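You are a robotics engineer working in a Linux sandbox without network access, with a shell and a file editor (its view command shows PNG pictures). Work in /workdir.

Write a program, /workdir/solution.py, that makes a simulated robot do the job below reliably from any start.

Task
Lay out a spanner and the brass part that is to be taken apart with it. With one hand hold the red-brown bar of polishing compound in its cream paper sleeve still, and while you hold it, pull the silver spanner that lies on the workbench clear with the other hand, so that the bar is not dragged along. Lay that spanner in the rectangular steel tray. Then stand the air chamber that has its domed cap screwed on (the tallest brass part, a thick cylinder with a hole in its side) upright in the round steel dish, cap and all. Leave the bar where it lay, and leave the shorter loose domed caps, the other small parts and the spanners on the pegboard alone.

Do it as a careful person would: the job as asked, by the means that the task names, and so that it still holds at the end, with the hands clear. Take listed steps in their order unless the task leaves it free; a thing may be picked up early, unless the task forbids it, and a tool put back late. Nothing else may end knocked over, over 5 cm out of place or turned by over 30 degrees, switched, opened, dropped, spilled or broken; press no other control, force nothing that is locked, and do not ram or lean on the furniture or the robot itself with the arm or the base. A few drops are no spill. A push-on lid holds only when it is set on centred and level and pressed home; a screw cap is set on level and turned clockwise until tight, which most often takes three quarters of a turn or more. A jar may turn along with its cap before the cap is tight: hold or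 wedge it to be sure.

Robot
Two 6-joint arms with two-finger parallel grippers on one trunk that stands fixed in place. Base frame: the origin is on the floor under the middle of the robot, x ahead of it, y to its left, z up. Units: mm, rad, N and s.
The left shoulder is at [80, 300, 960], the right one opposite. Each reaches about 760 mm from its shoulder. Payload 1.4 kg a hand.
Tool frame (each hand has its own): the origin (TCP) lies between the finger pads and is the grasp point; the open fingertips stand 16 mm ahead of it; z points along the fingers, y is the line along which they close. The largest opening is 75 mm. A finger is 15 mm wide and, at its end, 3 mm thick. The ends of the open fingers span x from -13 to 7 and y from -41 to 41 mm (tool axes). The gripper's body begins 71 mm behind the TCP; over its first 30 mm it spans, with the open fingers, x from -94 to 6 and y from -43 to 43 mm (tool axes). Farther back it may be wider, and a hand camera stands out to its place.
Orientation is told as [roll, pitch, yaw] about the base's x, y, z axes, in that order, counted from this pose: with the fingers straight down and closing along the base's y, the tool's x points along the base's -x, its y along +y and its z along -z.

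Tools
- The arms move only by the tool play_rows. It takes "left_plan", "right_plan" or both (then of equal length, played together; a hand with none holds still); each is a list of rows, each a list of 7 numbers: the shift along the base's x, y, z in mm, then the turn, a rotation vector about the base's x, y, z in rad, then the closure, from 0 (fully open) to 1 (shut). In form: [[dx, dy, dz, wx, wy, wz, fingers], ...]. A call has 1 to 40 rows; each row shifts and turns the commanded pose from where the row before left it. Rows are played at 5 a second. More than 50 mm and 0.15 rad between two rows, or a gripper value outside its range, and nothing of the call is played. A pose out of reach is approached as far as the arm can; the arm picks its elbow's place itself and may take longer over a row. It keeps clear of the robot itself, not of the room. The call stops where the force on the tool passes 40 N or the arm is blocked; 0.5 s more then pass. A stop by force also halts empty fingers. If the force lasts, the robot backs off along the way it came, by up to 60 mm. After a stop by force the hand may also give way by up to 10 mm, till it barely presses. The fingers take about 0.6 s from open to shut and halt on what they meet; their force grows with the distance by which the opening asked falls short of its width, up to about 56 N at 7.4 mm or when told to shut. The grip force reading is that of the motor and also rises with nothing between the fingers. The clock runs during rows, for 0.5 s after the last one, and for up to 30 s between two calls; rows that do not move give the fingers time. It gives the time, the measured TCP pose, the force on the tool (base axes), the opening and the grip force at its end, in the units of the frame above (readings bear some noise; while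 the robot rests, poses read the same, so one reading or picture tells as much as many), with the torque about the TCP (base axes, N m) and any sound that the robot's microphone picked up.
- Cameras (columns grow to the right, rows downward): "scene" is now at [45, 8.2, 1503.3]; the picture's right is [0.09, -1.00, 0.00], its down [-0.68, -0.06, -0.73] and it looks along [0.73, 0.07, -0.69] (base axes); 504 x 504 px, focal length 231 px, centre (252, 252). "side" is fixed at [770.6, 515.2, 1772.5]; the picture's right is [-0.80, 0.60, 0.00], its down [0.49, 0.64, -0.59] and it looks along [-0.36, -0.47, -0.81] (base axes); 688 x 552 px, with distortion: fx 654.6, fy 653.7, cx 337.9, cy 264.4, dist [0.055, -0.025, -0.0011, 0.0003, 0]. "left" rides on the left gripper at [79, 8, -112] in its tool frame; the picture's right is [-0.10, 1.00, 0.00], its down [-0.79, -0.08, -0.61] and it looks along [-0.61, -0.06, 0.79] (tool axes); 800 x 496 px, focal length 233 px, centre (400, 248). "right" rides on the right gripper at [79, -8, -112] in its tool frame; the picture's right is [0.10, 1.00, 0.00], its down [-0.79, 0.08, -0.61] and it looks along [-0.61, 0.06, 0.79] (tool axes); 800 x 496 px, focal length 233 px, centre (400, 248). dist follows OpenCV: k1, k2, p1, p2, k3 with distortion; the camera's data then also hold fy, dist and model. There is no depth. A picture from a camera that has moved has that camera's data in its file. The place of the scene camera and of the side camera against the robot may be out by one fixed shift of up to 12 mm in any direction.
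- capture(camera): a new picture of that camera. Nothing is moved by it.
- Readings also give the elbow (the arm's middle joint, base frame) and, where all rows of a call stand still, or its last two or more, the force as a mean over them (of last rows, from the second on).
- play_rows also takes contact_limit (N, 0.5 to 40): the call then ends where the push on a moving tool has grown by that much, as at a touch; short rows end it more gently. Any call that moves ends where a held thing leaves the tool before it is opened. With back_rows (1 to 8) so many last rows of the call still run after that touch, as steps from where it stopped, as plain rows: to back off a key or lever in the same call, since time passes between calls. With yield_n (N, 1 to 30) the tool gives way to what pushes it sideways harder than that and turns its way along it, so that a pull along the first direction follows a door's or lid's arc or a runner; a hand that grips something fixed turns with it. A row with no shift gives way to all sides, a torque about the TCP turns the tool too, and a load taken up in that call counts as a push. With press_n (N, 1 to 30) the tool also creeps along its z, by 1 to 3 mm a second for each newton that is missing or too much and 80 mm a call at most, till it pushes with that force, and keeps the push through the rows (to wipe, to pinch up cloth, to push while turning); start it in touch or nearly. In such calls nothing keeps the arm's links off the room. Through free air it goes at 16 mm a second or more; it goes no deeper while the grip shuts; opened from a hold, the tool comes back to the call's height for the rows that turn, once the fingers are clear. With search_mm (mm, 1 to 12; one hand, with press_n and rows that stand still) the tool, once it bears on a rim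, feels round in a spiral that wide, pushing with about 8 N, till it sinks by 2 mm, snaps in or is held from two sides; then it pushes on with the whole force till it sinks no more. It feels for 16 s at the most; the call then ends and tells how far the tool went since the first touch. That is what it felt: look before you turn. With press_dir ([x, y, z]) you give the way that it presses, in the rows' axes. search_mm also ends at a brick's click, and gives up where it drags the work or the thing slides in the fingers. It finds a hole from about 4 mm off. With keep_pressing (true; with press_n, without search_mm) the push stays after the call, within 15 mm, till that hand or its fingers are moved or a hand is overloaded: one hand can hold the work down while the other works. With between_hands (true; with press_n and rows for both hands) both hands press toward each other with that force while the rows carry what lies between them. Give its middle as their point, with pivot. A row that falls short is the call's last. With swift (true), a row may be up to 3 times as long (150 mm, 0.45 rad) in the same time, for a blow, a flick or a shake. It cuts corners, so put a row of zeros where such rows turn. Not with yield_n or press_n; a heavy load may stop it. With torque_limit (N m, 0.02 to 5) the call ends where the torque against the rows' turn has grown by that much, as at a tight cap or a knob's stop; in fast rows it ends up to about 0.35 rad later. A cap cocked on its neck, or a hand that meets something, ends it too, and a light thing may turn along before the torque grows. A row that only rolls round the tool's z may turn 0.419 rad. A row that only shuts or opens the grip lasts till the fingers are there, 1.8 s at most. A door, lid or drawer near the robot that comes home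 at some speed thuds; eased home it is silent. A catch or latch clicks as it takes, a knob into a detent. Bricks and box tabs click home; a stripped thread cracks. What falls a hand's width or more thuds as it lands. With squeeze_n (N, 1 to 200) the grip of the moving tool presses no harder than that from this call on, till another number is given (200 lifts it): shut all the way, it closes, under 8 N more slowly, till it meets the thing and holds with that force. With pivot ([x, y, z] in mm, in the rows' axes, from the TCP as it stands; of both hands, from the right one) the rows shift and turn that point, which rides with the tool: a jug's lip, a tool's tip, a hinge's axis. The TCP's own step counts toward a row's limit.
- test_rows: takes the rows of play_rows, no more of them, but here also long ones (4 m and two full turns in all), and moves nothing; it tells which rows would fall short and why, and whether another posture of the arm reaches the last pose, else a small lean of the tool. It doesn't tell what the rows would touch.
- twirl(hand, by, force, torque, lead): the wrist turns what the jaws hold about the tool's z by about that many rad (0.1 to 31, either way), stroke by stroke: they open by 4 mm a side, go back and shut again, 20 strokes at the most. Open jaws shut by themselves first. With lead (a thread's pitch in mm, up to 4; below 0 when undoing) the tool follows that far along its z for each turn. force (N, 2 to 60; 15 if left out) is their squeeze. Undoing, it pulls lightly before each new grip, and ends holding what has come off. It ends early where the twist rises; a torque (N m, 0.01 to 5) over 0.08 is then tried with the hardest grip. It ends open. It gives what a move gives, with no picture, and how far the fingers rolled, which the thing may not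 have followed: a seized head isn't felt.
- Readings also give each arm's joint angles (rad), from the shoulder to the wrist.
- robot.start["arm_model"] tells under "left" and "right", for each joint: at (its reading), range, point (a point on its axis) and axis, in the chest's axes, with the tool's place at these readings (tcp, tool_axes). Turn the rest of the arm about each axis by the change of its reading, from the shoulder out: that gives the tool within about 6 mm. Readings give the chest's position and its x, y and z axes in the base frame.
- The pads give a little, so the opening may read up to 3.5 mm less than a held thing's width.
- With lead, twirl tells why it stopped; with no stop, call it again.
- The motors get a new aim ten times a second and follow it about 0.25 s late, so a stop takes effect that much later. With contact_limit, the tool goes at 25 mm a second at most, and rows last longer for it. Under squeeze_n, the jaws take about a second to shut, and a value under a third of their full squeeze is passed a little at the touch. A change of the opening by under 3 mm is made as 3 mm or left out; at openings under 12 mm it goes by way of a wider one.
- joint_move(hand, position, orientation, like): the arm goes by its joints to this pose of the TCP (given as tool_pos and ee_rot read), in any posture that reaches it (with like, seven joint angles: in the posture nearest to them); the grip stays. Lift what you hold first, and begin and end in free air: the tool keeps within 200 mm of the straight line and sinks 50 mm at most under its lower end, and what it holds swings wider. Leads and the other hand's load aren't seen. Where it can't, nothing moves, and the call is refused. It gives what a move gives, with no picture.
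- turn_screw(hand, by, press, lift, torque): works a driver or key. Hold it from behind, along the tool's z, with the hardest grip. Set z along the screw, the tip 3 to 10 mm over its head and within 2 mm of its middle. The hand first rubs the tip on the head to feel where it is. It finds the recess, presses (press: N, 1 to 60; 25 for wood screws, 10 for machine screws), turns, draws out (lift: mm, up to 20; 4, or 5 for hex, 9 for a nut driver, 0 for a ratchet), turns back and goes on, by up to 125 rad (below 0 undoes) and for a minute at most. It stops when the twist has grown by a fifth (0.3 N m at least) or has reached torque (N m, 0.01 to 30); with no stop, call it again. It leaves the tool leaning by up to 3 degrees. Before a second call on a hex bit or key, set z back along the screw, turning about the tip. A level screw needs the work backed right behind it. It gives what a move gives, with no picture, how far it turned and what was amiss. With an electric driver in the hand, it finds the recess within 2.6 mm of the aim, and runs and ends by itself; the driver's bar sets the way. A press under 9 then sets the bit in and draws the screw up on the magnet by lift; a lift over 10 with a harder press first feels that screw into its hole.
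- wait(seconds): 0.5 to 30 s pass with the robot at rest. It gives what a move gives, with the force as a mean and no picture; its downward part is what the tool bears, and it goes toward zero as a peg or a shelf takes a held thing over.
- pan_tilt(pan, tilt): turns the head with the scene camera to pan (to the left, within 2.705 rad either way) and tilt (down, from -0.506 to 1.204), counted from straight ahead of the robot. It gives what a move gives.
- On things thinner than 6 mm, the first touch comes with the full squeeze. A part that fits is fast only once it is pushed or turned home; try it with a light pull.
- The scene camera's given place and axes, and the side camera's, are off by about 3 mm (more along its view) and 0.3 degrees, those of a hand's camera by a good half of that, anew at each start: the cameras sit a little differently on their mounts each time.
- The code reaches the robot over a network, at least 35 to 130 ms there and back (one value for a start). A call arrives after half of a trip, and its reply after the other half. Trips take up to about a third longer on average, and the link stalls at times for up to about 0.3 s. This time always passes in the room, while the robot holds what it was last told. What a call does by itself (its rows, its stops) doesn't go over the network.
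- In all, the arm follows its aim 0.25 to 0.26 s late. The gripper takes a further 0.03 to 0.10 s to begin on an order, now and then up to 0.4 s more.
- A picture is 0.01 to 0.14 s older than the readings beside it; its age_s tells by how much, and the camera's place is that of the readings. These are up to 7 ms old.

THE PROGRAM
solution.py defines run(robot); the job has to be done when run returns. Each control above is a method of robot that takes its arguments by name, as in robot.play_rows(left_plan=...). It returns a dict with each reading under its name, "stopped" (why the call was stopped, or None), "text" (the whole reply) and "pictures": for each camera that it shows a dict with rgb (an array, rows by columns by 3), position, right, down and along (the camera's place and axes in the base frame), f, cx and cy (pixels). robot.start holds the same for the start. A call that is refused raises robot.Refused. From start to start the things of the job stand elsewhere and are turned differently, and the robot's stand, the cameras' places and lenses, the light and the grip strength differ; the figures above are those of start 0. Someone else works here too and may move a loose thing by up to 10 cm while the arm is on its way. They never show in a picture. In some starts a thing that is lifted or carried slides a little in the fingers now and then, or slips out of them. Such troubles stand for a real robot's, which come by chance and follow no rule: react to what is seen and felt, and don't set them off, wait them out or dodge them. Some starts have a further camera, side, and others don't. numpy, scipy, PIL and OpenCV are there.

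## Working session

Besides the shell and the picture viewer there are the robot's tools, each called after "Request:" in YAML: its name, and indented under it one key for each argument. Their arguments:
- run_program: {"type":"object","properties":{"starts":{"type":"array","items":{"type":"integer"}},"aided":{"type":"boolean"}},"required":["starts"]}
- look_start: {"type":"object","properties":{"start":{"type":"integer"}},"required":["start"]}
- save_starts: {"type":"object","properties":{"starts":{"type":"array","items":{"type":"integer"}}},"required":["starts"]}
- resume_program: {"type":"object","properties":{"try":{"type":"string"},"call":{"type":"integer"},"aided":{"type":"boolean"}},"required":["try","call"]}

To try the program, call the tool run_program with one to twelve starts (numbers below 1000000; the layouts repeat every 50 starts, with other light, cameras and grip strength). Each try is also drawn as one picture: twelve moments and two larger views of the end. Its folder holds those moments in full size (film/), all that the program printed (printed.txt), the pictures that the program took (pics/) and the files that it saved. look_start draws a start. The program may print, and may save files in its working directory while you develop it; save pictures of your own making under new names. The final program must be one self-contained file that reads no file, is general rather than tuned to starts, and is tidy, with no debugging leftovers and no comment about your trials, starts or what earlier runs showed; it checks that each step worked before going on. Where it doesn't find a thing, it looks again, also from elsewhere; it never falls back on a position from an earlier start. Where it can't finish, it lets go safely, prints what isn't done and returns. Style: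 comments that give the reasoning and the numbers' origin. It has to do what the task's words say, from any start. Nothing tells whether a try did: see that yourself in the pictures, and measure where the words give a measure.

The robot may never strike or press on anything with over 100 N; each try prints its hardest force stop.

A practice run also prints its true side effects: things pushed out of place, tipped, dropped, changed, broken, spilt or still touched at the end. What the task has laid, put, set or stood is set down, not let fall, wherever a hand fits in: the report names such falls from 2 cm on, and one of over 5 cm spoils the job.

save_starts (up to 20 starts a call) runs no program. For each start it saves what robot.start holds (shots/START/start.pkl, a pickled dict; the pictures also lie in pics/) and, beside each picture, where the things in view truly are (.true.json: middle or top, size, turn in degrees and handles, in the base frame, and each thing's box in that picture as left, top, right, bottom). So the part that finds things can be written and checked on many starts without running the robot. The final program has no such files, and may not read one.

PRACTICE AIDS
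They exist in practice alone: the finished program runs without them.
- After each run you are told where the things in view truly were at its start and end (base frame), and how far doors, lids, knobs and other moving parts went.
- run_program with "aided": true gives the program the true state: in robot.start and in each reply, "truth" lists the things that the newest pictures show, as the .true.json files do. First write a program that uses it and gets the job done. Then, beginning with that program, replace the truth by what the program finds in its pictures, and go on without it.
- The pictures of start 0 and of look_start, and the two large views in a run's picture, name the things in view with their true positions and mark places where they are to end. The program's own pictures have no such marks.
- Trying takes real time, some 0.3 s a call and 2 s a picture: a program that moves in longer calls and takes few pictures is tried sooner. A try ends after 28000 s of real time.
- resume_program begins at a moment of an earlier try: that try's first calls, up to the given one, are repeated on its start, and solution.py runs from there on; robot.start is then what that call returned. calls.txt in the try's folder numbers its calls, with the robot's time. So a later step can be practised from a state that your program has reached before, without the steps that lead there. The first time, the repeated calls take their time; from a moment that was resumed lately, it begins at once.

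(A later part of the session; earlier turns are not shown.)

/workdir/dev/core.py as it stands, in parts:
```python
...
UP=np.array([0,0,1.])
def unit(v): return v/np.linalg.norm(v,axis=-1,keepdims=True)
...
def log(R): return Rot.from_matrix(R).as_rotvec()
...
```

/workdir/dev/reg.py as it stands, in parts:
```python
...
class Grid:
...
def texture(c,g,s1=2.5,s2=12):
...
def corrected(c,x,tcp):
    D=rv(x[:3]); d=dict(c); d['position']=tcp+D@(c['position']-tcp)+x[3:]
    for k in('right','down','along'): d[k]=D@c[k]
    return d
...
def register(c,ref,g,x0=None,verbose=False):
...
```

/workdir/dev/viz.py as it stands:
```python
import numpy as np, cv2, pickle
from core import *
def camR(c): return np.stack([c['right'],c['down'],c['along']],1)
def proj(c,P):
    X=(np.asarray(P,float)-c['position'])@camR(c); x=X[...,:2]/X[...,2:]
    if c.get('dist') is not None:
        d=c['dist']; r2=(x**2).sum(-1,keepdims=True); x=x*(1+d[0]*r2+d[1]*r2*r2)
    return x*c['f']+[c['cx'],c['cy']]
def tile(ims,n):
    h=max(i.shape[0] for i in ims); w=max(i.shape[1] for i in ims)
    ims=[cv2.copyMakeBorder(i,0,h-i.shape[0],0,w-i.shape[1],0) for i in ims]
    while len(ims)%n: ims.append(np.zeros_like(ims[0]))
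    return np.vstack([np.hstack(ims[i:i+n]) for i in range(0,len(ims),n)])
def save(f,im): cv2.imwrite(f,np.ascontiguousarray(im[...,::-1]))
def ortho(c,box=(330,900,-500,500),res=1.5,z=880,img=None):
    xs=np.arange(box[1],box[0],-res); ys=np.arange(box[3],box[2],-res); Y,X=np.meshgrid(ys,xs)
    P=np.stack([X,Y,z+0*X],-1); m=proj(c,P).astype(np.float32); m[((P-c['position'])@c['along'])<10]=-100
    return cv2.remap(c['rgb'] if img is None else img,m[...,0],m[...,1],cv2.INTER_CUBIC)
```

View /tmp/a.png

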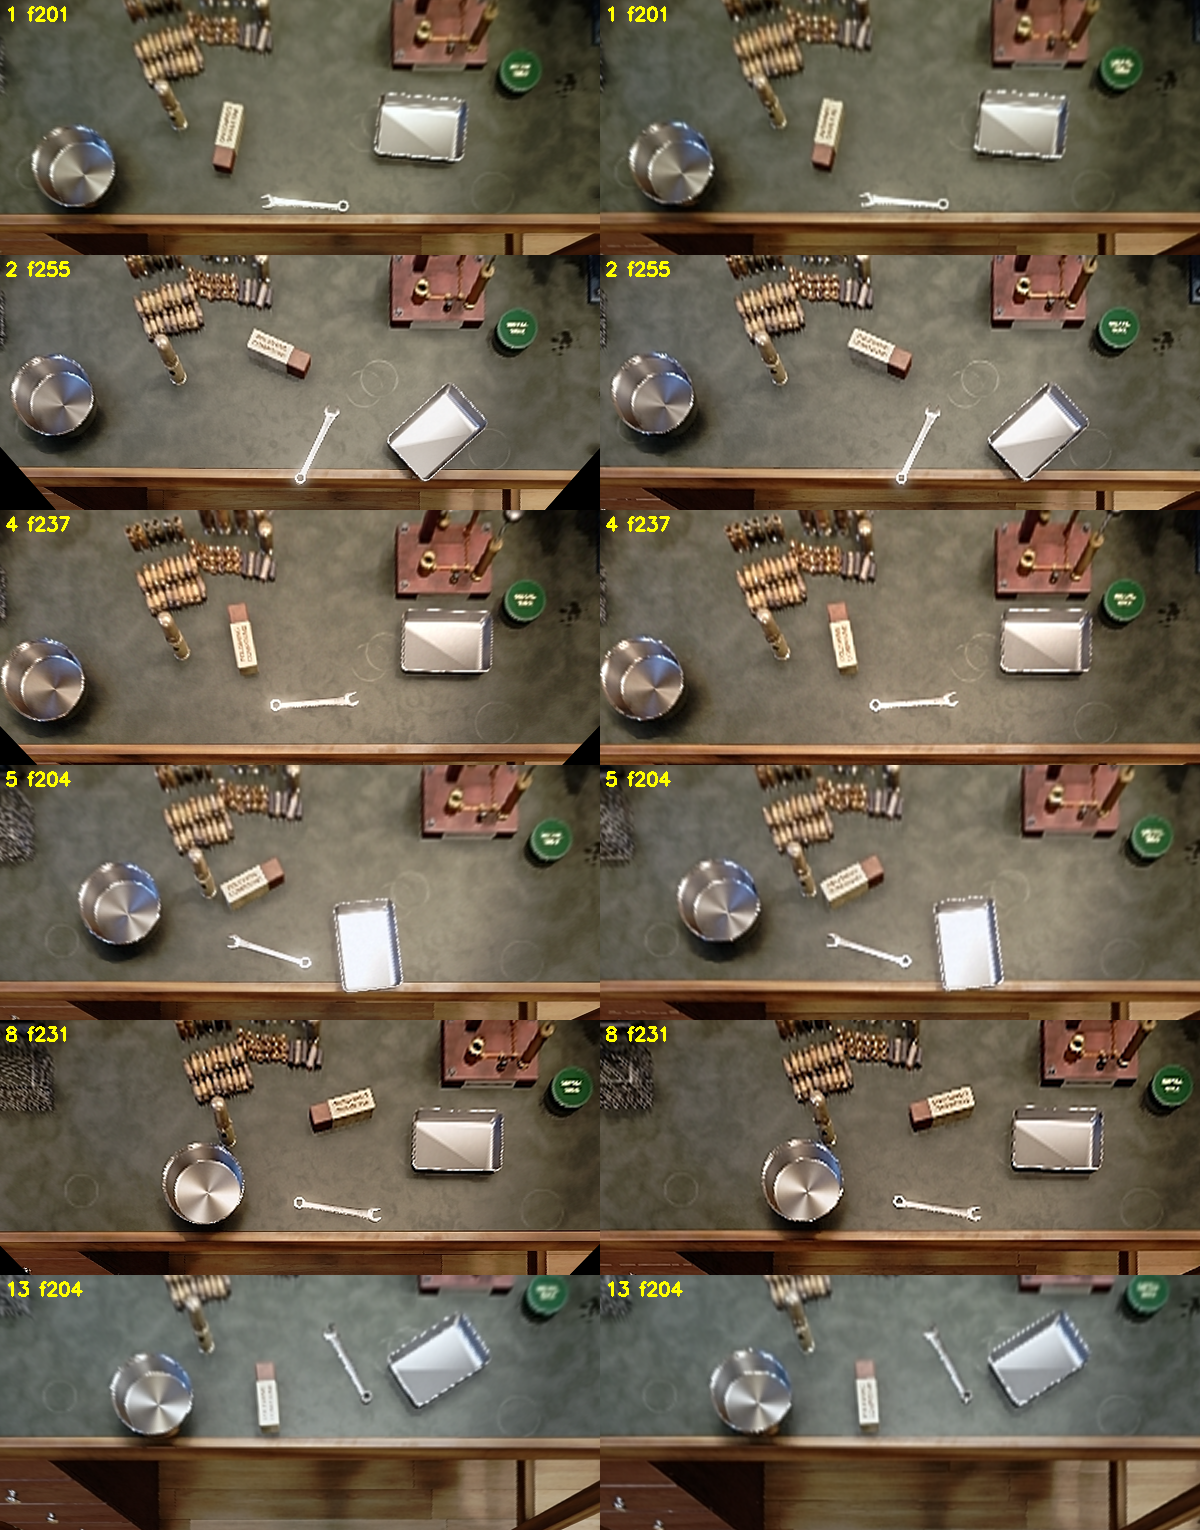

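```bash
cd /workdir; python3 - <<'E'
import sys,time,glob; sys.path.insert(0,'dev')
from reg import *
g=Grid()
D={}
for s in (1,2,4,5,8,13,17,21):
    L=pickle.load(open(f'runs/005_start{s}/log.pkl','rb'))
    C=[c for c in L if c['tag']=='clear']; ref=texture(C[0],g)[:2]
    line={'left':'','right':''}
    for c in L:
        if c['cam']=='scene': continue
        x,cc,ov=register(c,ref,g); c['x']=x; c['cc']=cc
        c['fix']=corrected(c,x,np.array(c['read'][c['cam']+'_tool_pos']))
        if c['tag'] in('survey','survey2'): line[c['cam']]+=' %s%s %.2f'%(np.round(np.degrees(x[:3]),1),np.round(x[3:]).astype(int),cc)
        else: line[c['cam']]+=' %.2f'%cc
    print(s,line['left']); print('  ',line['right'])
    D[s]=(L,pickle.load(open(f'runs/005_start{s}/truth.pkl','rb')))
pickle.dump(D,open('/tmp/D.pkl','wb'))
def local(c,t,z,w,h,res):
    a=np.radians(t['yaw']); U,V=np.meshgrid(np.arange(-w,w,res),np.arange(h,-h,-res))
    P=np.stack([t['centre'][0]+U*np.cos(a)-V*np.sin(a),t['centre'][1]+U*np.sin(a)+V*np.cos(a),z+0*U],-1)
    m=proj(c,P).astype(np.float32); im=cv2.remap(c['rgb'],m[...,0],m[...,1],cv2.INTER_CUBIC)
    for u in range(-100,101,20):
        x=int((u+w)/res)
        if 0<=x<im.shape[1]: im[::6,x]=(255,255,0)
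    for v in range(-60,61,20):
        y=int((h-v)/res)
        if 0<=y<im.shape[0]: im[y,::6]=(255,255,0)
    return im
out=[]
for s in (1,2,8,21):
    L,T=D[s]
    for n,z in (('13 mm spanner',885),('bar of polishing compound',906)):
        cs=[c for c in L if c['tag']==n]
        if cs: out.append(local(cs[0]['fix'],T[n],z,105,35,0.3))
for s in (2,21):
    L,T=D[s]; n='steel parts tray'; cs=[c for c in L if c['tag']==n]
    im=local(cs[0]['fix'],T[n],902,105,70,0.3); out2=locals().get('out2',[])+[im]
save('/tmp/a.png',np.vstack([tile(out,2),tile(out2,2)]))
E
```

```text
1  [-4.   3.5  3. ][-2  6 -4] 0.79 [-1.9  4.7  3.1][-2 12 -3] 0.80 0.72 0.80 0.75 0.64
    [0.6 2.4 1. ][-1 -1 -1] 0.82 [-0.8  2.5  1. ][ 0 -5 -2] 0.74 0.85 0.85
2  [ 0.5 -2.2  0.9][4 5 6] 0.84 [ 0.  -2.2  0.9][4 3 6] 0.88 0.73 0.85 0.87 0.80
    [-1.  -1.8 -0. ][2 2 4] 0.83 [-0.6 -2.1 -0. ][4 4 4] 0.76 0.78 0.75 0.84 0.87
4  [-1.9  0.2 -2.1][11 -1  4] 0.79 [-1.3  0.9 -2.2][12  0  4] 0.75 0.65 0.72 0.72 0.59
    [ 0.2 -0.3 -2.3][  9 -13   4] 0.80 [-0.  -0.2 -2.3][ 10 -13   4] 0.69 0.75 0.81
5  [1.8 2.4 0.6][-2 -3 -1] 0.81 [2.8 1.6 0.6][ 0 -2  0] 0.78 0.78 0.82 0.77 0.74
    [ 1.4 -2.2  1.7][ -7 -12   8] 0.83 [ 1.5 -1.7  1.6][-7 -9  7] 0.75 0.78 0.77
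8  [-2.8 -0.3  5.4][6 7 6] 0.82 [-2.1  0.7  5.4][5 6 7] 0.78 0.82
    [-1.3  3.6  0.4][ 6 -5 -4] 0.79 [-2.8  2.9  0.3][ 8 -8 -5] 0.77 0.80 0.75 0.88 0.89
13  [ 0.2 -1.2  2.3][2 2 8] 0.85 [-0.1 -1.2  2.2][ 3 -2  9] 0.82 0.85 0.81 0.72
    [-1.1  3.1  0.8][ 2 -7 -6] 0.80 [-2.3  2.5  0.6][  4 -11  -6] 0.73 0.74 0.67
17  [ 0.9 -0.2  0.2][1 1 3] 0.80 [ 1.3 -0.4  0.2][ 2 -1  3] 0.76 0.69 0.76
    [1.6 1.7 2.5][ 0 -4 -3] 0.75 [0.7 2.1 2.6][ 2 -6 -4] 0.70 0.78 0.80
21  [ 1.6  1.1 -2. ][0 4 3] 0.80 [ 2.1  0.5 -2.1][2 5 3] 0.73 0.67 0.70 0.84 0.79
    [ 1.7  3.3 -0.3][-5 -8  0] 0.77 [ 0.   3.7 -0.4][ -3 -13   0] 0.70 0.69 0.67 0.68 0.60
```

View /tmp/a.png

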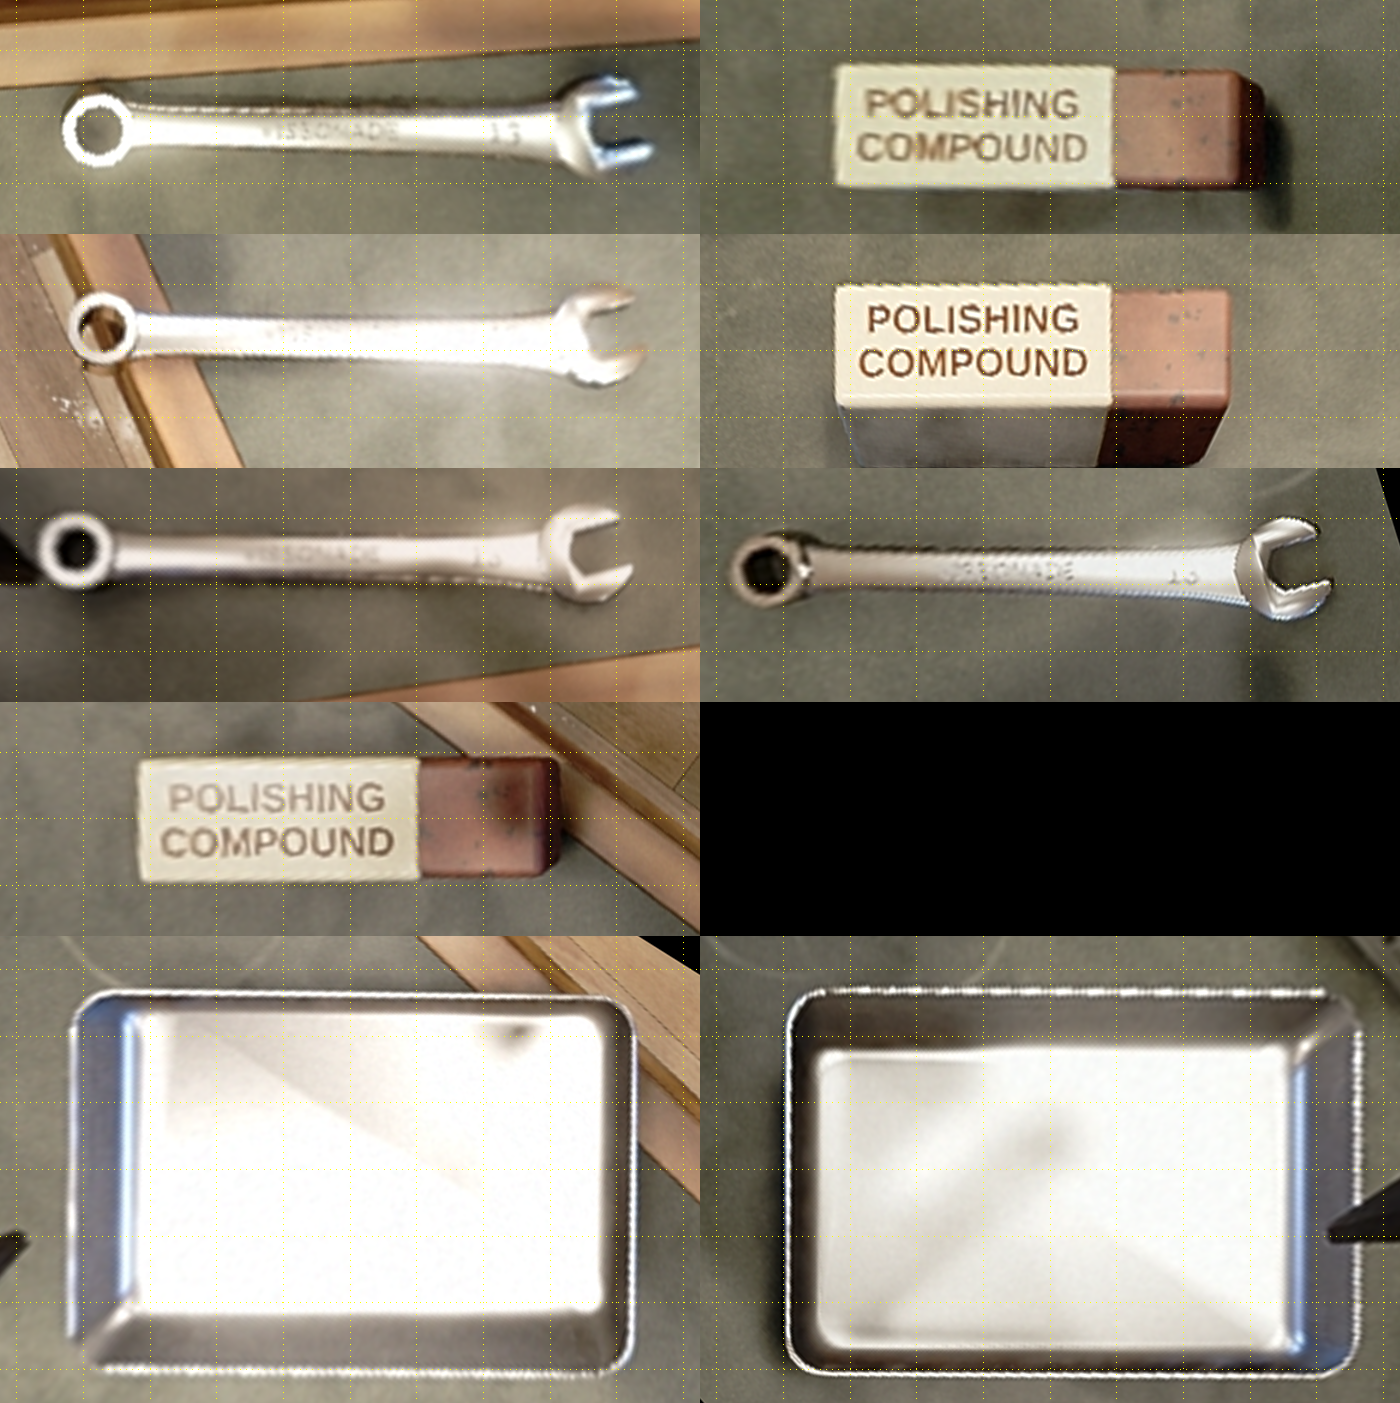

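```bash
cd /workdir
python3 - <<'E'
import sys,time,glob; sys.path.insert(0,'dev')
from reg import *
D=pickle.load(open('/tmp/D.pkl','rb'))
out=[]
for s in (1,2,4,5,13,17,21):
    L,T=D[s]; cs=[c for c in L if c['tag']=='air chamber']
    if not cs: continue
    c=cs[0]['fix']; p=np.array(T['air chamber']['centre']); p[2]=880
    d=p-c['position']; d[2]=0; e=np.cross(UP,unit(d)); res=.3
    U,V=np.meshgrid(np.arange(-30,30,res),np.arange(110,-25,-res))
    m=proj(c,p+U[...,None]*e+V[...,None]*UP).astype(np.float32); im=cv2.remap(c['rgb'],m[...,0],m[...,1],cv2.INTER_CUBIC)
    for v in range(0,101,20): im[int((110-v)/res),::6]=(255,255,0)
    for u in (-15,15): im[::6,int((30+u)/res)]=(255,255,0)
    out.append(im)
out2=[]
for s in (2,5,13):
    L,T=D[s]; c=[c for c in L if c['tag']=='steel parts dish'][0]['fix']; p=np.array(T['steel parts dish']['centre'])
    im=ortho(c,(p[0]-93,p[0]+93,p[1]-93,p[1]+93),0.4,922).copy()
    for r in (60,75): 
        for a in np.arange(0,6.28,.05): im[int(232+r/.4*np.sin(a)),int(232+r/.4*np.cos(a))]=(255,255,0)
    out2.append(im)
save('/tmp/a.png',tile([tile(out,7),tile(out2,3)],1))
E
```

```text
Traceback (most recent call last):
  File "<stdin>", line 17, in <module>
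IndexError: list index out of range
```

View /tmp/a.png

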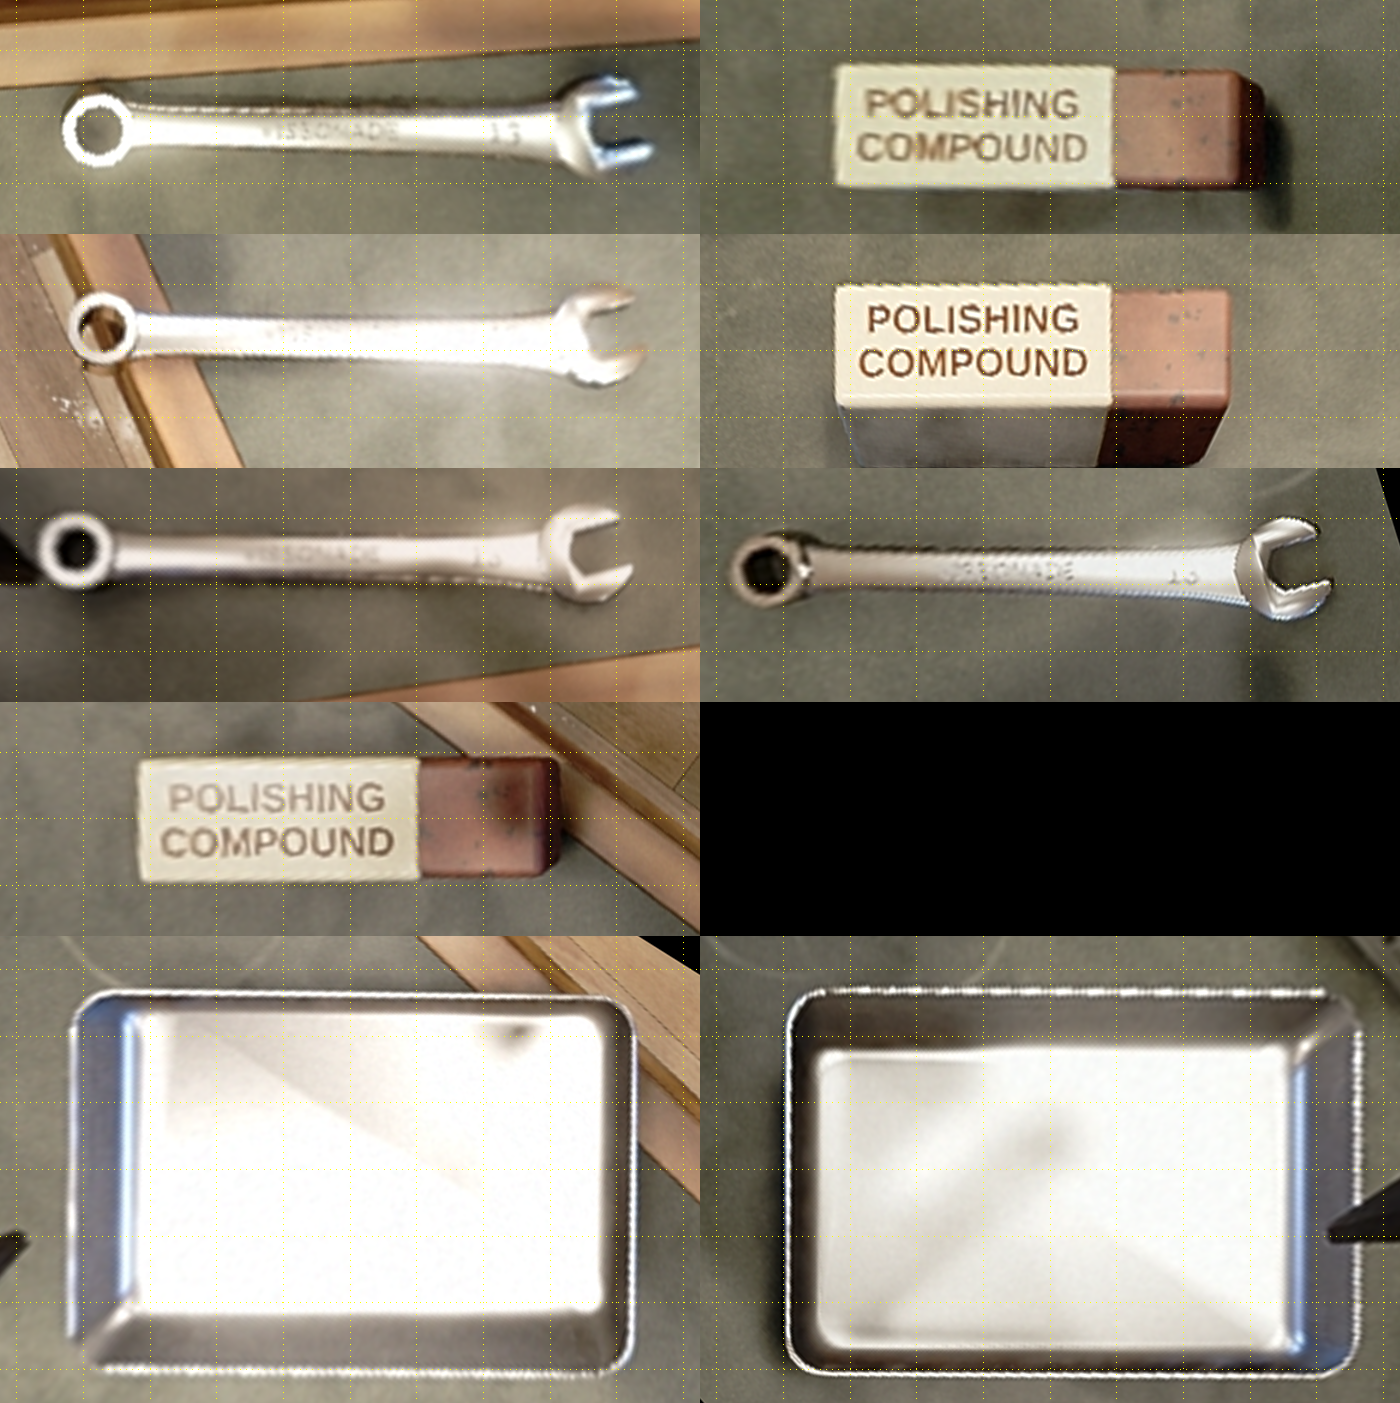

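```bash
cd /workdir; python3 - <<'E'
import sys,time,glob; sys.path.insert(0,'dev')
from reg import *
D=pickle.load(open('/tmp/D.pkl','rb'))
out=[]
for s in (1,2,4,5,13,17,21):
    L,T=D[s]; cs=[c for c in L if c['tag']=='air chamber']
    if not cs: continue
    c=cs[0]['fix']; p=np.array(T['air chamber']['centre']); p[2]=880
    d=p-c['position']; d[2]=0; e=np.cross(UP,unit(d)); res=.3
    U,V=np.meshgrid(np.arange(-30,30,res),np.arange(110,-25,-res))
    m=proj(c,p+U[...,None]*e+V[...,None]*UP).astype(np.float32); im=cv2.remap(c['rgb'],m[...,0],m[...,1],cv2.INTER_CUBIC)
    for v in range(0,101,20): im[int((110-v)/res),::6]=(255,255,0)
    for u in (-15,15): im[::6,int((30+u)/res)]=(255,255,0)
    out.append(im)
out2=[]
for s in D:
    L,T=D[s]; cs=[c for c in L if c['tag']=='steel parts dish']
    if not cs: continue
    c=cs[0]['fix']; p=np.array(T['steel parts dish']['centre'])
    im=ortho(c,(p[0]-93,p[0]+93,p[1]-93,p[1]+93),0.4,922).copy()
    for r in (60,75): 
        for a in np.arange(0,6.28,.05): im[int(232+r/.4*np.sin(a)),int(232+r/.4*np.cos(a))]=(255,255,0)
    out2.append(im)
save('/tmp/b.png',tile([tile(out,7),tile(out2[:3],3)],1))
E
```

```text
(no output)
```

View /tmp/b.png

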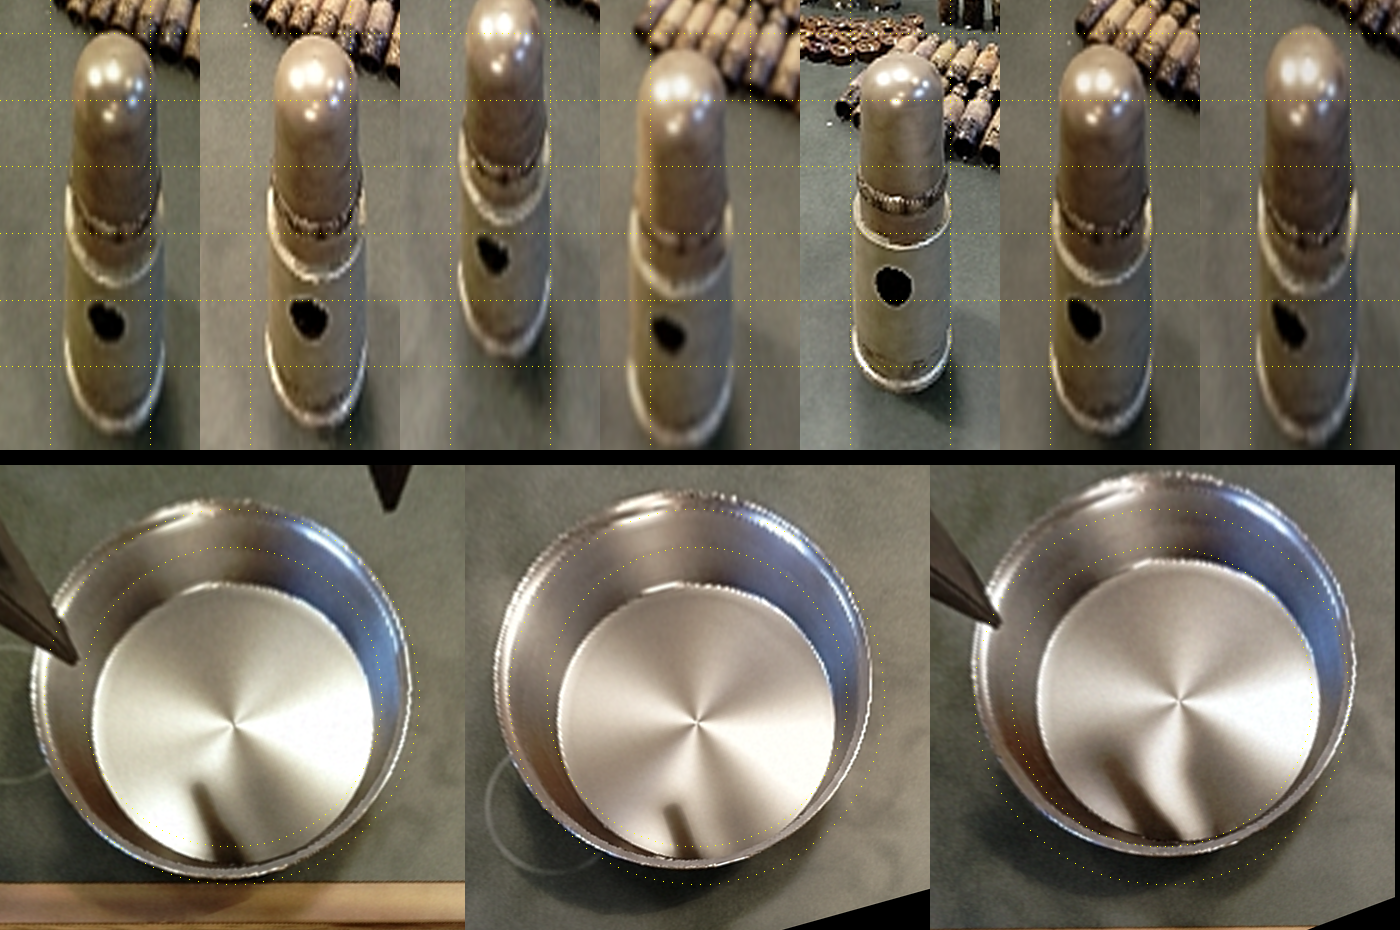

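```bash
mkdir -p /workdir/src; cd /workdir; cat > src/a_head.py <<'E'
"""Lay the spanner in the tray while the bar is held, then stand the air chamber in the dish.

Units are mm, rad and N. Places are told in the bench map: the base frame as the head camera
sees it. The hands' readings are several degrees off, so each hand picture is matched to the
mottling of the bench top in that map, which tells where the hand truly is.
"""
from collections import namedtuple

import cv2
import numpy as np
from scipy.spatial import cKDTree
from scipy.spatial.transform import Rotation

BENCH = 880.0                       # height of the bench top; the fingers confirm it by touch
EX, EY, UP = np.eye(3)
HANDS = {"left": 1, "right": -1}    # the side of the base's y that each shoulder is on


class GiveUp(Exception):
    """The job cannot be taken further."""


# ---------------------------------------------------------------- poses
# A pose is a 4 x 4 matrix. All helpers also take stacks of them.

def unit(v):
    return v / np.maximum(np.linalg.norm(v, axis=-1, keepdims=True), 1e-9)


def dot(a, b):
    return (a * b).sum(-1)


def pose(shift=(0, 0, 0), axes=np.eye(3)):
    shift = np.asarray(shift, float)
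    out = np.zeros(np.broadcast_shapes(shift.shape[:-1], axes.shape[:-2]) + (4, 4))
    out[..., :3, :3], out[..., :3, 3], out[..., 3, 3] = axes, shift, 1
    return out


def turn(vector):
    vector = np.asarray(vector, float)
    matrices = Rotation.from_rotvec(vector.reshape(-1, 3)).as_matrix()
    return matrices.reshape(vector.shape[:-1] + (3, 3))


def about(axis, angle):
    return turn(np.multiply.outer(angle, axis))


def place(T):
    return T[..., :3, 3]


def axes(T):
    return T[..., :3, :3]


def apply(T, points):
    return points @ np.swapaxes(axes(T), -1, -2) + place(T)[..., None, :]


def moved(T, shift=(0, 0, 0), spin=(0, 0, 0)):
    """T shifted, and turned about its own origin, in the outer frame's axes."""
    return pose(place(T) + shift, turn(spin) @ axes(T))


def step_to(A, B):
    """The shift and the rotation vector that take A to B, as six numbers."""
    spin = Rotation.from_matrix(axes(B) @ np.swapaxes(axes(A), -1, -2)).as_rotvec()
    return np.concatenate([place(B) - place(A), spin], -1)


def apart(A, B):
    step = step_to(A, B)
    return np.linalg.norm(step[..., :3], axis=-1), np.linalg.norm(step[..., 3:], axis=-1)


def between(A, B, shares):
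    steps = np.multiply.outer(shares, step_to(A, B))
    return moved(A, steps[..., :3], steps[..., 3:])


def combinations(*values):
    return [v.ravel() for v in np.meshgrid(*values, indexing="ij")]


E
cat > src/b_view.py <<'E'
# ---------------------------------------------------------------- pictures

def blur(image, sigma):
    return cv2.GaussianBlur(image, (0, 0), sigma)


def sample(image, uv):
    """Image values at any array of (column, row); zero outside the image."""
    flat = np.asarray(uv, np.float32).reshape(-1, 2)
    # cv2.remap takes no more than 32767 rows or columns, hence the folding.
    folded = np.pad(flat, ((0, -len(flat) % 1024), (0, 0))).reshape(-1, 1024, 2)
    values = cv2.remap(image, folded, None, cv2.INTER_LINEAR).reshape((-1,) + image.shape[2:])
    return values[:len(flat)].reshape(uv.shape[:-1] + image.shape[2:])


def disc(radius):
    return cv2.getStructuringElement(cv2.MORPH_ELLIPSE, (2 * radius + 1,) * 2)


class View:
    """One picture with its camera's pose. Log colours make all cues free of the exposure."""

    def __init__(self, picture):
        self.log = np.log(picture["rgb"].astype(np.float32) + 8)
        self.camera = pose(picture["position"], Rotation.from_matrix(np.column_stack(
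            [picture["right"], picture["down"], picture["along"]])).as_matrix())
        self.focal = picture["f"]
        self.centre = np.array([picture["cx"], picture["cy"]]) - 0.5
        self.free = np.pad(np.ones(np.subtract(self.log.shape[:2], 4), np.float32), 2)
        self.fields = {}

    def project(self, points):
        local = (points - place(self.camera)) @ axes(self.camera)
        return local[..., :2] * self.focal / np.maximum(local[..., 2:], 1e-3) + self.centre

    def outline(self, points, margin):
        """A mask of what the convex hull of the points covers, widened by margin pixels."""
        mask = np.zeros(self.free.shape, np.uint8)
        hull = cv2.convexHull(np.clip(self.project(points), -5000, 5000).astype(np.int32))
        return cv2.dilate(cv2.fillConvexPoly(mask, hull, 1), disc(margin)) > 0

    def edges(self, sigma):
        """Per pixel: the edge direction at twice its angle, and whether the pixel is of use.

        Doubling the angle drops the edge's sign, as steel may be lighter or darker than its
        ground. The strength levels off softly, so that glints don't outvote faint outlines.
        """
        sigma = round(2 * sigma) / 2
        if sigma not in self.fields:
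            dy, dx = np.gradient(blur(self.log, 0.8), axis=(0, 1))
            xx, xy, yy = [(a * b).mean(2) for a, b in ((dx, dx), (dx, dy), (dy, dy))]
            tensor = np.dstack([xx - yy, 2 * xy, xx + yy]) * self.free[..., None]
            grain = max(np.median(xx + yy), 0.006 ** 2)
            if sigma:
                tensor = blur(tensor, sigma)
            power = tensor[..., 2:] + 1e-9
            strength = np.sqrt(power) / (np.sqrt(power) + 3 * np.sqrt(grain))
            self.fields[sigma] = np.dstack([tensor[..., :2] / power * strength, self.free])
        return self.fields[sigma]


class BenchMap:
    """The bench top as the head camera saw it, laid out flat."""

    CELL = 2.0                          # finer than the head camera's 3 mm a pixel
    CORNER = np.array([260.0, -760.0])  # the map covers all that the arms can reach

    def __init__(self, view):
        x, y = np.meshgrid(np.arange(350) * self.CELL, np.arange(760) * self.CELL)
        self.cells = np.dstack([x + self.CORNER[0], y + self.CORNER[1], 0 * x + BENCH])
        self.view = view
        self.mottling, self.smooth = self.flatten(view)

    def cell_of(self, points):
        return (points[..., :2] - self.CORNER) / self.CELL

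    def flatten(self, view):
        """The mottling that a view shows in each cell, and the cells where it shows it."""
        uv = view.project(self.cells)
        offset = self.cells - place(view.camera)
        depth = offset @ view.camera[:3, 2]
        pixel_length = depth / view.focal * np.linalg.norm(offset, axis=2) / -offset[..., 2]
        grey = view.log.mean(2)
        # Near a hand camera a cell spans several pixels, which must be averaged first.
        grey = np.where(depth < 0.6 * self.CELL * view.focal,
                        sample(blur(grey, 1.6), uv), sample(blur(grey, 0.6), uv))
        # Mottles are about 15 mm across and change by under 3 % a mm; things have steeper edges.
        seen = (sample(view.free, uv) > 0.99) & (pixel_length < 9)
        steep = np.hypot(*np.gradient(blur(grey, 1))) > 0.03 * self.CELL
        smooth = cv2.erode((seen & ~steep).astype(np.uint8), disc(2))
        smooth = cv2.morphologyEx(smooth, cv2.MORPH_OPEN, disc(3)).astype(np.float32)

        def mean(values, mm):
            return blur(values * smooth, mm / self.CELL) / (blur(smooth, mm / self.CELL) + 1e-4)

        # A band pass removes grain and lighting; damping by its local power tames shadows.
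        band = mean(grey, 2.5) - mean(grey, 12)
        power = mean(band ** 2, 15)
        usual = np.median(power[smooth > 0]) if smooth.any() else 1.0
        return (2 * band * np.sqrt(usual) / (power + usual) * smooth).astype(np.float32), smooth

    def register(self, view, tcp, guess=None):
        """Put a hand's view where its mottling matches the map's.

        Returns the correction (shift, and turn about the TCP) and the correlation reached.
        Without a guess, all turns up to 9 degrees are tried.
        """
        as_read = view.camera
        lever = place(as_read) - tcp

        def camera(fix):
            return pose(tcp + fix[:3] + turn(fix[3:]) @ lever, turn(fix[3:]) @ axes(as_read))

        def rays(fix, count):
            view.camera = camera(fix)
            values, smooth = self.flatten(view)
            chosen = np.flatnonzero(smooth)
            chosen = chosen[::len(chosen) // count + 1]
            offsets = self.cells.reshape(-1, 3)[chosen] - place(view.camera)
            return offsets @ turn(fix[3:]), values.ravel()[chosen]

        def landing(fix, directions):
            spin = turn(fix[3:])
            eye, down = tcp + fix[:3] + spin @ lever, directions @ spin.T
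            return self.cell_of(eye + down * (BENCH - eye[2]) / np.minimum(down[:, 2:], -1e-3))

        def refine(fix, directions, values, layers):
            # Gauss-Newton, tied weakly to the start so that a narrow view cannot wander off.
            start, tie = fix, 10 / np.array([12, 12, 12, 0.05, 0.05, 0.05]) ** 2
            nudges = np.diag([0.1, 0.1, 0.1, 1e-4, 1e-4, 1e-4])
            for _ in range(12):
                cells = landing(fix, directions)
                found = sample(layers, cells)
                mapped, slope, weight = found[:, 0], found[:, 1:3], found[:, 3]
                match = weight @ (values * mapped) / np.sqrt(
                    (weight @ values ** 2 + 20) * (weight @ mapped ** 2 + 20))
                miss = values - match * mapped
                jacobian = np.array([dot(landing(fix + n, directions) - cells, slope) / n.sum()
                                     for n in nudges])
                weighted = jacobian * weight / (1 + miss ** 2)
                fix = fix + np.linalg.solve(weighted @ jacobian.T * max(match, 0.3) + np.diag(tie),
                                            weighted @ miss - tie * (fix - start))
            return fix, match

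        def layers_of(mottling):
            return np.dstack([mottling, *np.gradient(mottling)[::-1],
                              cv2.erode(self.smooth, disc(1))])

        coarse = layers_of(blur(self.mottling, 1.5))
        directions, values = rays(np.zeros(6) if guess is None else guess, 3000)
        if len(values) < 300:
            view.camera = as_read
            return np.zeros(6), 0.0
        starts = [guess]
        if guess is None:
            spins = np.radians(np.transpose(combinations(*[np.arange(-9, 9.1, 1.5)] * 3)))
            tries = np.pad(spins[np.linalg.norm(spins, axis=1) < np.radians(9.1)], ((0, 0), (3, 0)))
            fits = [values @ sample(coarse, landing(t, directions))[:, 0] for t in tries]
            starts = tries[np.argsort(fits)[-30:]]
        fix = max((refine(s, directions, values, coarse) for s in starts), key=lambda r: r[1])[0]
        fix, match = refine(fix, *rays(fix, 20000), layers_of(self.mottling))
        view.camera = camera(fix)
        return fix, match


E
cat > src/c_shapes.py <<'E'
# ---------------------------------------------------------------- the things' shapes
# Sizes were measured in close-up pictures. Each thing's frame has its origin under its middle,
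# on the surface that it rests on, and x along its length.

def line(start, end, spacing):
    count = max(2, int(np.linalg.norm(np.subtract(end, start)) / spacing) + 1)
    return np.linspace(start, end, count)


def arc(x, y, radius, start, end, z, spacing):
    count = max(3, int(np.radians(abs(end - start)) * radius / spacing) + 1)
    angle = np.radians(np.linspace(start, end, count))
    return np.column_stack([x + radius * np.cos(angle), y + radius * np.sin(angle), 0 * angle + z])


def rectangle(half_x, half_y, corner, z, spacing):
    """A rectangle with round corners, counter-clockwise."""
    bends = [arc(sx * (half_x - corner), sy * (half_y - corner), corner, a, a + 90, z, spacing)
             for sx, sy, a in ((1, 1, 0), (-1, 1, 90), (-1, -1, 180), (1, -1, 270))]
    sides = [line(bends[i - 1][-1], bends[i][0], spacing)[:-1] for i in range(4)]
    return np.concatenate([part for pair in zip(sides, bends) for part in pair])


def lattice(xs, ys, zs):
    return np.column_stack(combinations(xs, ys, zs)).astype(float)


class Shape:
    """What a thing looks like, and the room that it takes.

    edges    polylines that show in a picture
    feet     counter-clockwise polylines that show only on the side that faces the camera
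    solid    points that fill the thing, for keeping clear of it
    period   the turn about z after which it looks the same; 0 for a round thing
    """

    def __init__(self, edges, solid, period, feet=()):
        lines = list(edges) + list(feet)
        self.points = np.concatenate([(c[1:] + c[:-1]) / 2 for c in lines])
        self.tangents = unit(np.concatenate([np.diff(c, axis=0) for c in lines]))
        self.is_foot = np.arange(len(self.points)) >= sum(len(c) - 1 for c in edges)
        self.solid, self.period = solid, period

    def contour(self, poses, eye, every):
        """Points on the edges at these poses, their directions, and which of them show."""
        turned = np.swapaxes(axes(poses), -1, -2)
        points, tangents = apply(poses, self.points[::every]), self.tangents[::every] @ turned
        outward = np.cross(self.tangents[::every], UP) @ turned
        return points, tangents, ~self.is_foot[::every] | (dot(outward, eye - points) > 0)


class TurnedShape(Shape):
    """A part turned about its z. Its edges are drawn for an eye on its -x side, and follow the
    eye round; the dome's outline also tips to stay square to the line of sight."""

    def __init__(self, edges, solid, dome_height, dome_radius):
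        dome = arc(0, 0, dome_radius, -90, 90, 0, 3)[:, ::-1] + dome_height * UP
        super().__init__(edges + [dome], solid, 0)
        self.on_dome = np.arange(len(self.points)) > len(self.points) - len(dome)
        self.dome_centre = dome_height * UP

    def contour(self, poses, eye, every):
        axis = poses[:, :3, 2]
        sight = unit(apply(poses, self.dome_centre[None])[:, 0] - eye)
        side = unit(np.cross(axis, sight))
        body = np.stack([np.cross(side, axis), side, axis], 1)
        tipped = np.stack([sight, side, np.cross(sight, side)], 1)
        local, dome = self.points[::every] - self.dome_centre, self.on_dome[::every, None]
        points = np.where(dome, local @ tipped, local @ body) + apply(poses, self.dome_centre[None])
        tangents = np.where(dome, self.tangents[::every] @ tipped, self.tangents[::every] @ body)
        return points, tangents, np.ones(points.shape[:2], bool)


def spanner_shape():
    # 174 long: a ring of 21 at -x, a shaft 13.5 wide whose middle is 4 above the bench, and a
    # head of 30 whose 13 jaw is set at 15 degrees.
    shaft = [np.concatenate([line((-66, s * 7.3, 4), (-30, s * 6.8, 4), 3)[:-1],
                             line((-30, s * 6.8, 4), (40, s * 7.0, 4), 3)[:-1],
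                             line((40, s * 7.0, 4), (62, s * 9.0, 4), 3)]) for s in (1, -1)]
    ring = [arc(-76.5, 0, 10.5, 45, 315, 5, 2), arc(-76.5, 0, 6.8, 0, 360, 7, 2)]
    jaw = [line((-3, s * 6.6, 5), (12, s * 6.6, 5), 2) for s in (1, -1)]
    cheeks = [arc(0, 0, 15, s * 35, s * 135, 4.5, 2) for s in (1, -1)]
    head = [apply(pose((74.5, 0, 0), about(UP, np.radians(15))), c) for c in jaw + cheeks]
    edges = shaft + ring + head
    return Shape(edges, np.concatenate(edges)[::2], 2 * np.pi)


def bar_shape():
    # 120 x 36 x 26; the sleeve ends 36 short of the +x end.
    return Shape([rectangle(60, 18, 1.5, 25.5, 3), line((24, -18, 26), (24, 18, 26), 3)],
                 lattice(np.linspace(-60, 60, 21), np.linspace(-18, 18, 7), [8, 17, 26]),
                 2 * np.pi, feet=[rectangle(60, 18, 1.5, 0.5, 6)])


def tray_shape():
    # 170 x 115 x 22 over the rim.
    return Shape([rectangle(84.5, 57, 13, 21.5, 4)],
                 np.concatenate([rectangle(84, 56.5, 13, z, 4) for z in (12, 22)]), np.pi)


def dish_shape():
    # 150 across and 42 high.
    return Shape([arc(0, 0, 74.5, 0, 360, 41.5, 4)],
                 np.concatenate([arc(0, 0, 74, 0, 360, z, 4) for z in (14, 28, 42)]), 0)


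def chamber_shape():
    # A body of 30 x 42, and on it a cap 27 across with a knurled band; 87 high in all.
    flanks = [line((0, s * r0, z0), (0, s * r1, z1), 2.5) for s in (1, -1)
              for r0, z0, r1, z1 in ((14.6, 0, 14.6, 42), (13.8, 42, 12.8, 74))]
    bands = [arc(0, 0, r, 100, 260, z, 3) for r, z in ((15, 0.5), (14.5, 41.5), (14, 53))]
    solid = np.concatenate([arc(0, 0, 15 if z < 80 else 7, 0, 360, z, 6)
                            for z in np.linspace(0, 87, 12)])
    return TurnedShape(flanks + bands, solid, 74, 12.8)


SHAPES = {"bar": bar_shape(), "spanner": spanner_shape(), "tray": tray_shape(),
          "dish": dish_shape(), "chamber": chamber_shape()}


# ---------------------------------------------------------------- finding things

def likeness(shape, views, poses, slack):
    """How well the views' edges follow the shape's at each pose: 0 by chance, near 1 at best.

    Edges count up to about slack mm away. What no view shows counts as chance.
    """
    every = max(1, int(slack))
    total, shown, full = np.zeros(len(poses)), np.zeros(len(poses)), np.ones(len(poses))
    for view in views:
        eye = place(view.camera)
        distance = np.linalg.norm(place(poses).mean(0) - eye)
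        field = view.edges(0.4 * slack * view.focal / distance)
        for first in range(0, len(poses), 4000):
            part = slice(first, first + 4000)
            points, tangents, facing = shape.contour(poses[part], eye, every)
            uv = view.project(points)
            du, dv = np.moveaxis(view.project(points + tangents) - uv, -1, 0)
            found = sample(field, uv)
            agree = (found[..., 0] * (dv * dv - du * du) - found[..., 1] * 2 * du * dv)
            total[part] += dot(agree / (du * du + dv * dv + 1e-9), facing)
            shown[part] += dot(found[..., 2], facing)
            full[part] = facing.sum(1)
    return total / np.maximum(shown, 0.6 * full * len(views))


def polish(shape, views, start, shifts, spins, slacks=(4, 2, 1, 0.5, 0.25)):
    """Climb to the best pose near start, along the given directions and about the given axes."""
    moves = np.array([[*s, 0, 0, 0] for s in shifts] + [[0, 0, 0, *(s / 60)] for s in spins])
    pattern = np.transpose(combinations(*[(0, -1, 1)] * len(moves))) @ moves
    best = start
    for slack in slacks:
        for _ in range(8):
            tries = moved(best, *np.hsplit(pattern * slack * 0.7, 2))
            scores = likeness(shape, views, tries, slack)
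            best = tries[scores.argmax()]
            if scores.argmax() == 0:
                break
    return best, scores.max()


def search(shape, views, middle, reach, count=4):
    """The best few poses of a thing that rests as it does in middle, within reach of that."""
    step = 5.0
    x, y = combinations(*[np.arange(-r, r + 1, step) for r in reach])
    # Turns of 0.13 rad move the ends of the longest things by no more than a step.
    yaws = np.arange(0, max(shape.period, 0.1), 0.13)
    shifts = np.column_stack([x, y, 0 * x])
    scores = np.array([likeness(shape, views, moved(middle, shifts, yaw * UP), step)
                       for yaw in yaws])
    found, best = [], scores.max(0)
    for _ in range(count):
        index = best.argmax()
        start = moved(middle, shifts[index], yaws[scores[:, index].argmax()] * UP)
        best[np.linalg.norm(shifts - shifts[index], axis=1) < 20] = -1
        found.append(polish(shape, views, start, (EX, EY), [UP] if shape.period else []))
    return sorted(found, key=lambda f: -f[1])


E
cat > dev/load.py <<'E'
import glob, sys, types
def load():
    m=types.ModuleType('sol'); src=''.join(open(f).read() for f in sorted(glob.glob('/workdir/src/*.py')))
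    open('/tmp/sol_cat.py','w').write(src); exec(compile(src,'/tmp/sol_cat.py','exec'),m.__dict__); sys.modules['sol']=m; return m
E
cat > dev/t_det.py <<'E'
import sys,time,pickle; sys.path.insert(0,'dev')
from load import load; load()
from sol import *
np.set_printoptions(precision=2,suppress=True,linewidth=170)
N={'bar':'bar of polishing compound','spanner':'13 mm spanner','tray':'steel parts tray','dish':'steel parts dish','chamber':'air chamber'}
for s in (1,2,4,5,8,13,17,21):
    L=pickle.load(open(f'runs/005_start{s}/log.pkl','rb')); T=pickle.load(open(f'runs/005_start{s}/truth.pkl','rb'))
    v=View(L[0]); line_=f'{s:2d}'
    for n in N:
        t=time.time(); f=search(SHAPES[n],[v],pose((530,0,BENCH)),(220,600) if n in('dish','chamber') else (150,300) if n!='tray' else (150,500),5)
        if N[n] not in T: continue
        e=[np.linalg.norm(place(a)[:2]-T[N[n]]['centre'][:2]) for a,b in f]
        good=[b for (a,b),d in zip(f,e) if d<20]; bad=[b for (a,b),d in zip(f,e) if d>=20]
        line_+=' | %s %.2f/%.2f e%.0f %.0fs'%(n[:3],max(good+[0]),max(bad+[0]),e[0],time.time()-t)
    print(line_,flush=True)
E
python3 dev/t_det.py
```

```text
 1 | bar 0.70/0.45 e4 2s | spa 0.69/0.52 e4 2s | dis 0.61/0.41 e6 0s | cha 0.41/0.31 e1 0s
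 2 | bar 0.67/0.44 e5 2s | spa 0.56/0.52 e4 2s | tra 0.64/0.50 e3 2s | dis 0.62/0.43 e7 0s | cha 0.44/0.33 e8 0s
 4 | bar 0.65/0.55 e16 3s | spa 0.62/0.53 e15 2s | dis 0.51/0.44 e17 0s | cha 0.39/0.44 e139 0s
 5 | bar 0.67/0.41 e9 2s | spa 0.57/0.46 e10 2s | dis 0.59/0.47 e7 0s | cha 0.38/0.37 e12 0s
 8 | bar 0.67/0.44 e10 2s | spa 0.56/0.55 e9 2s | tra 0.67/0.47 e18 1s | cha 0.46/0.34 e11 0s
13 | bar 0.65/0.54 e8 2s | spa 0.00/0.62 e293 2s | cha 0.00/0.44 e189 0s
17 | bar 0.66/0.38 e3 2s | spa 0.66/0.49 e5 2s | dis 0.64/0.42 e2 0s | cha 0.37/0.54 e536 0s
21 | bar 0.00/0.50 e40 3s | spa 0.52/0.40 e7 2s | tra 0.58/0.35 e7 2s | dis 0.58/0.38 e4 0s | cha 0.43/0.57 e539 0s
```

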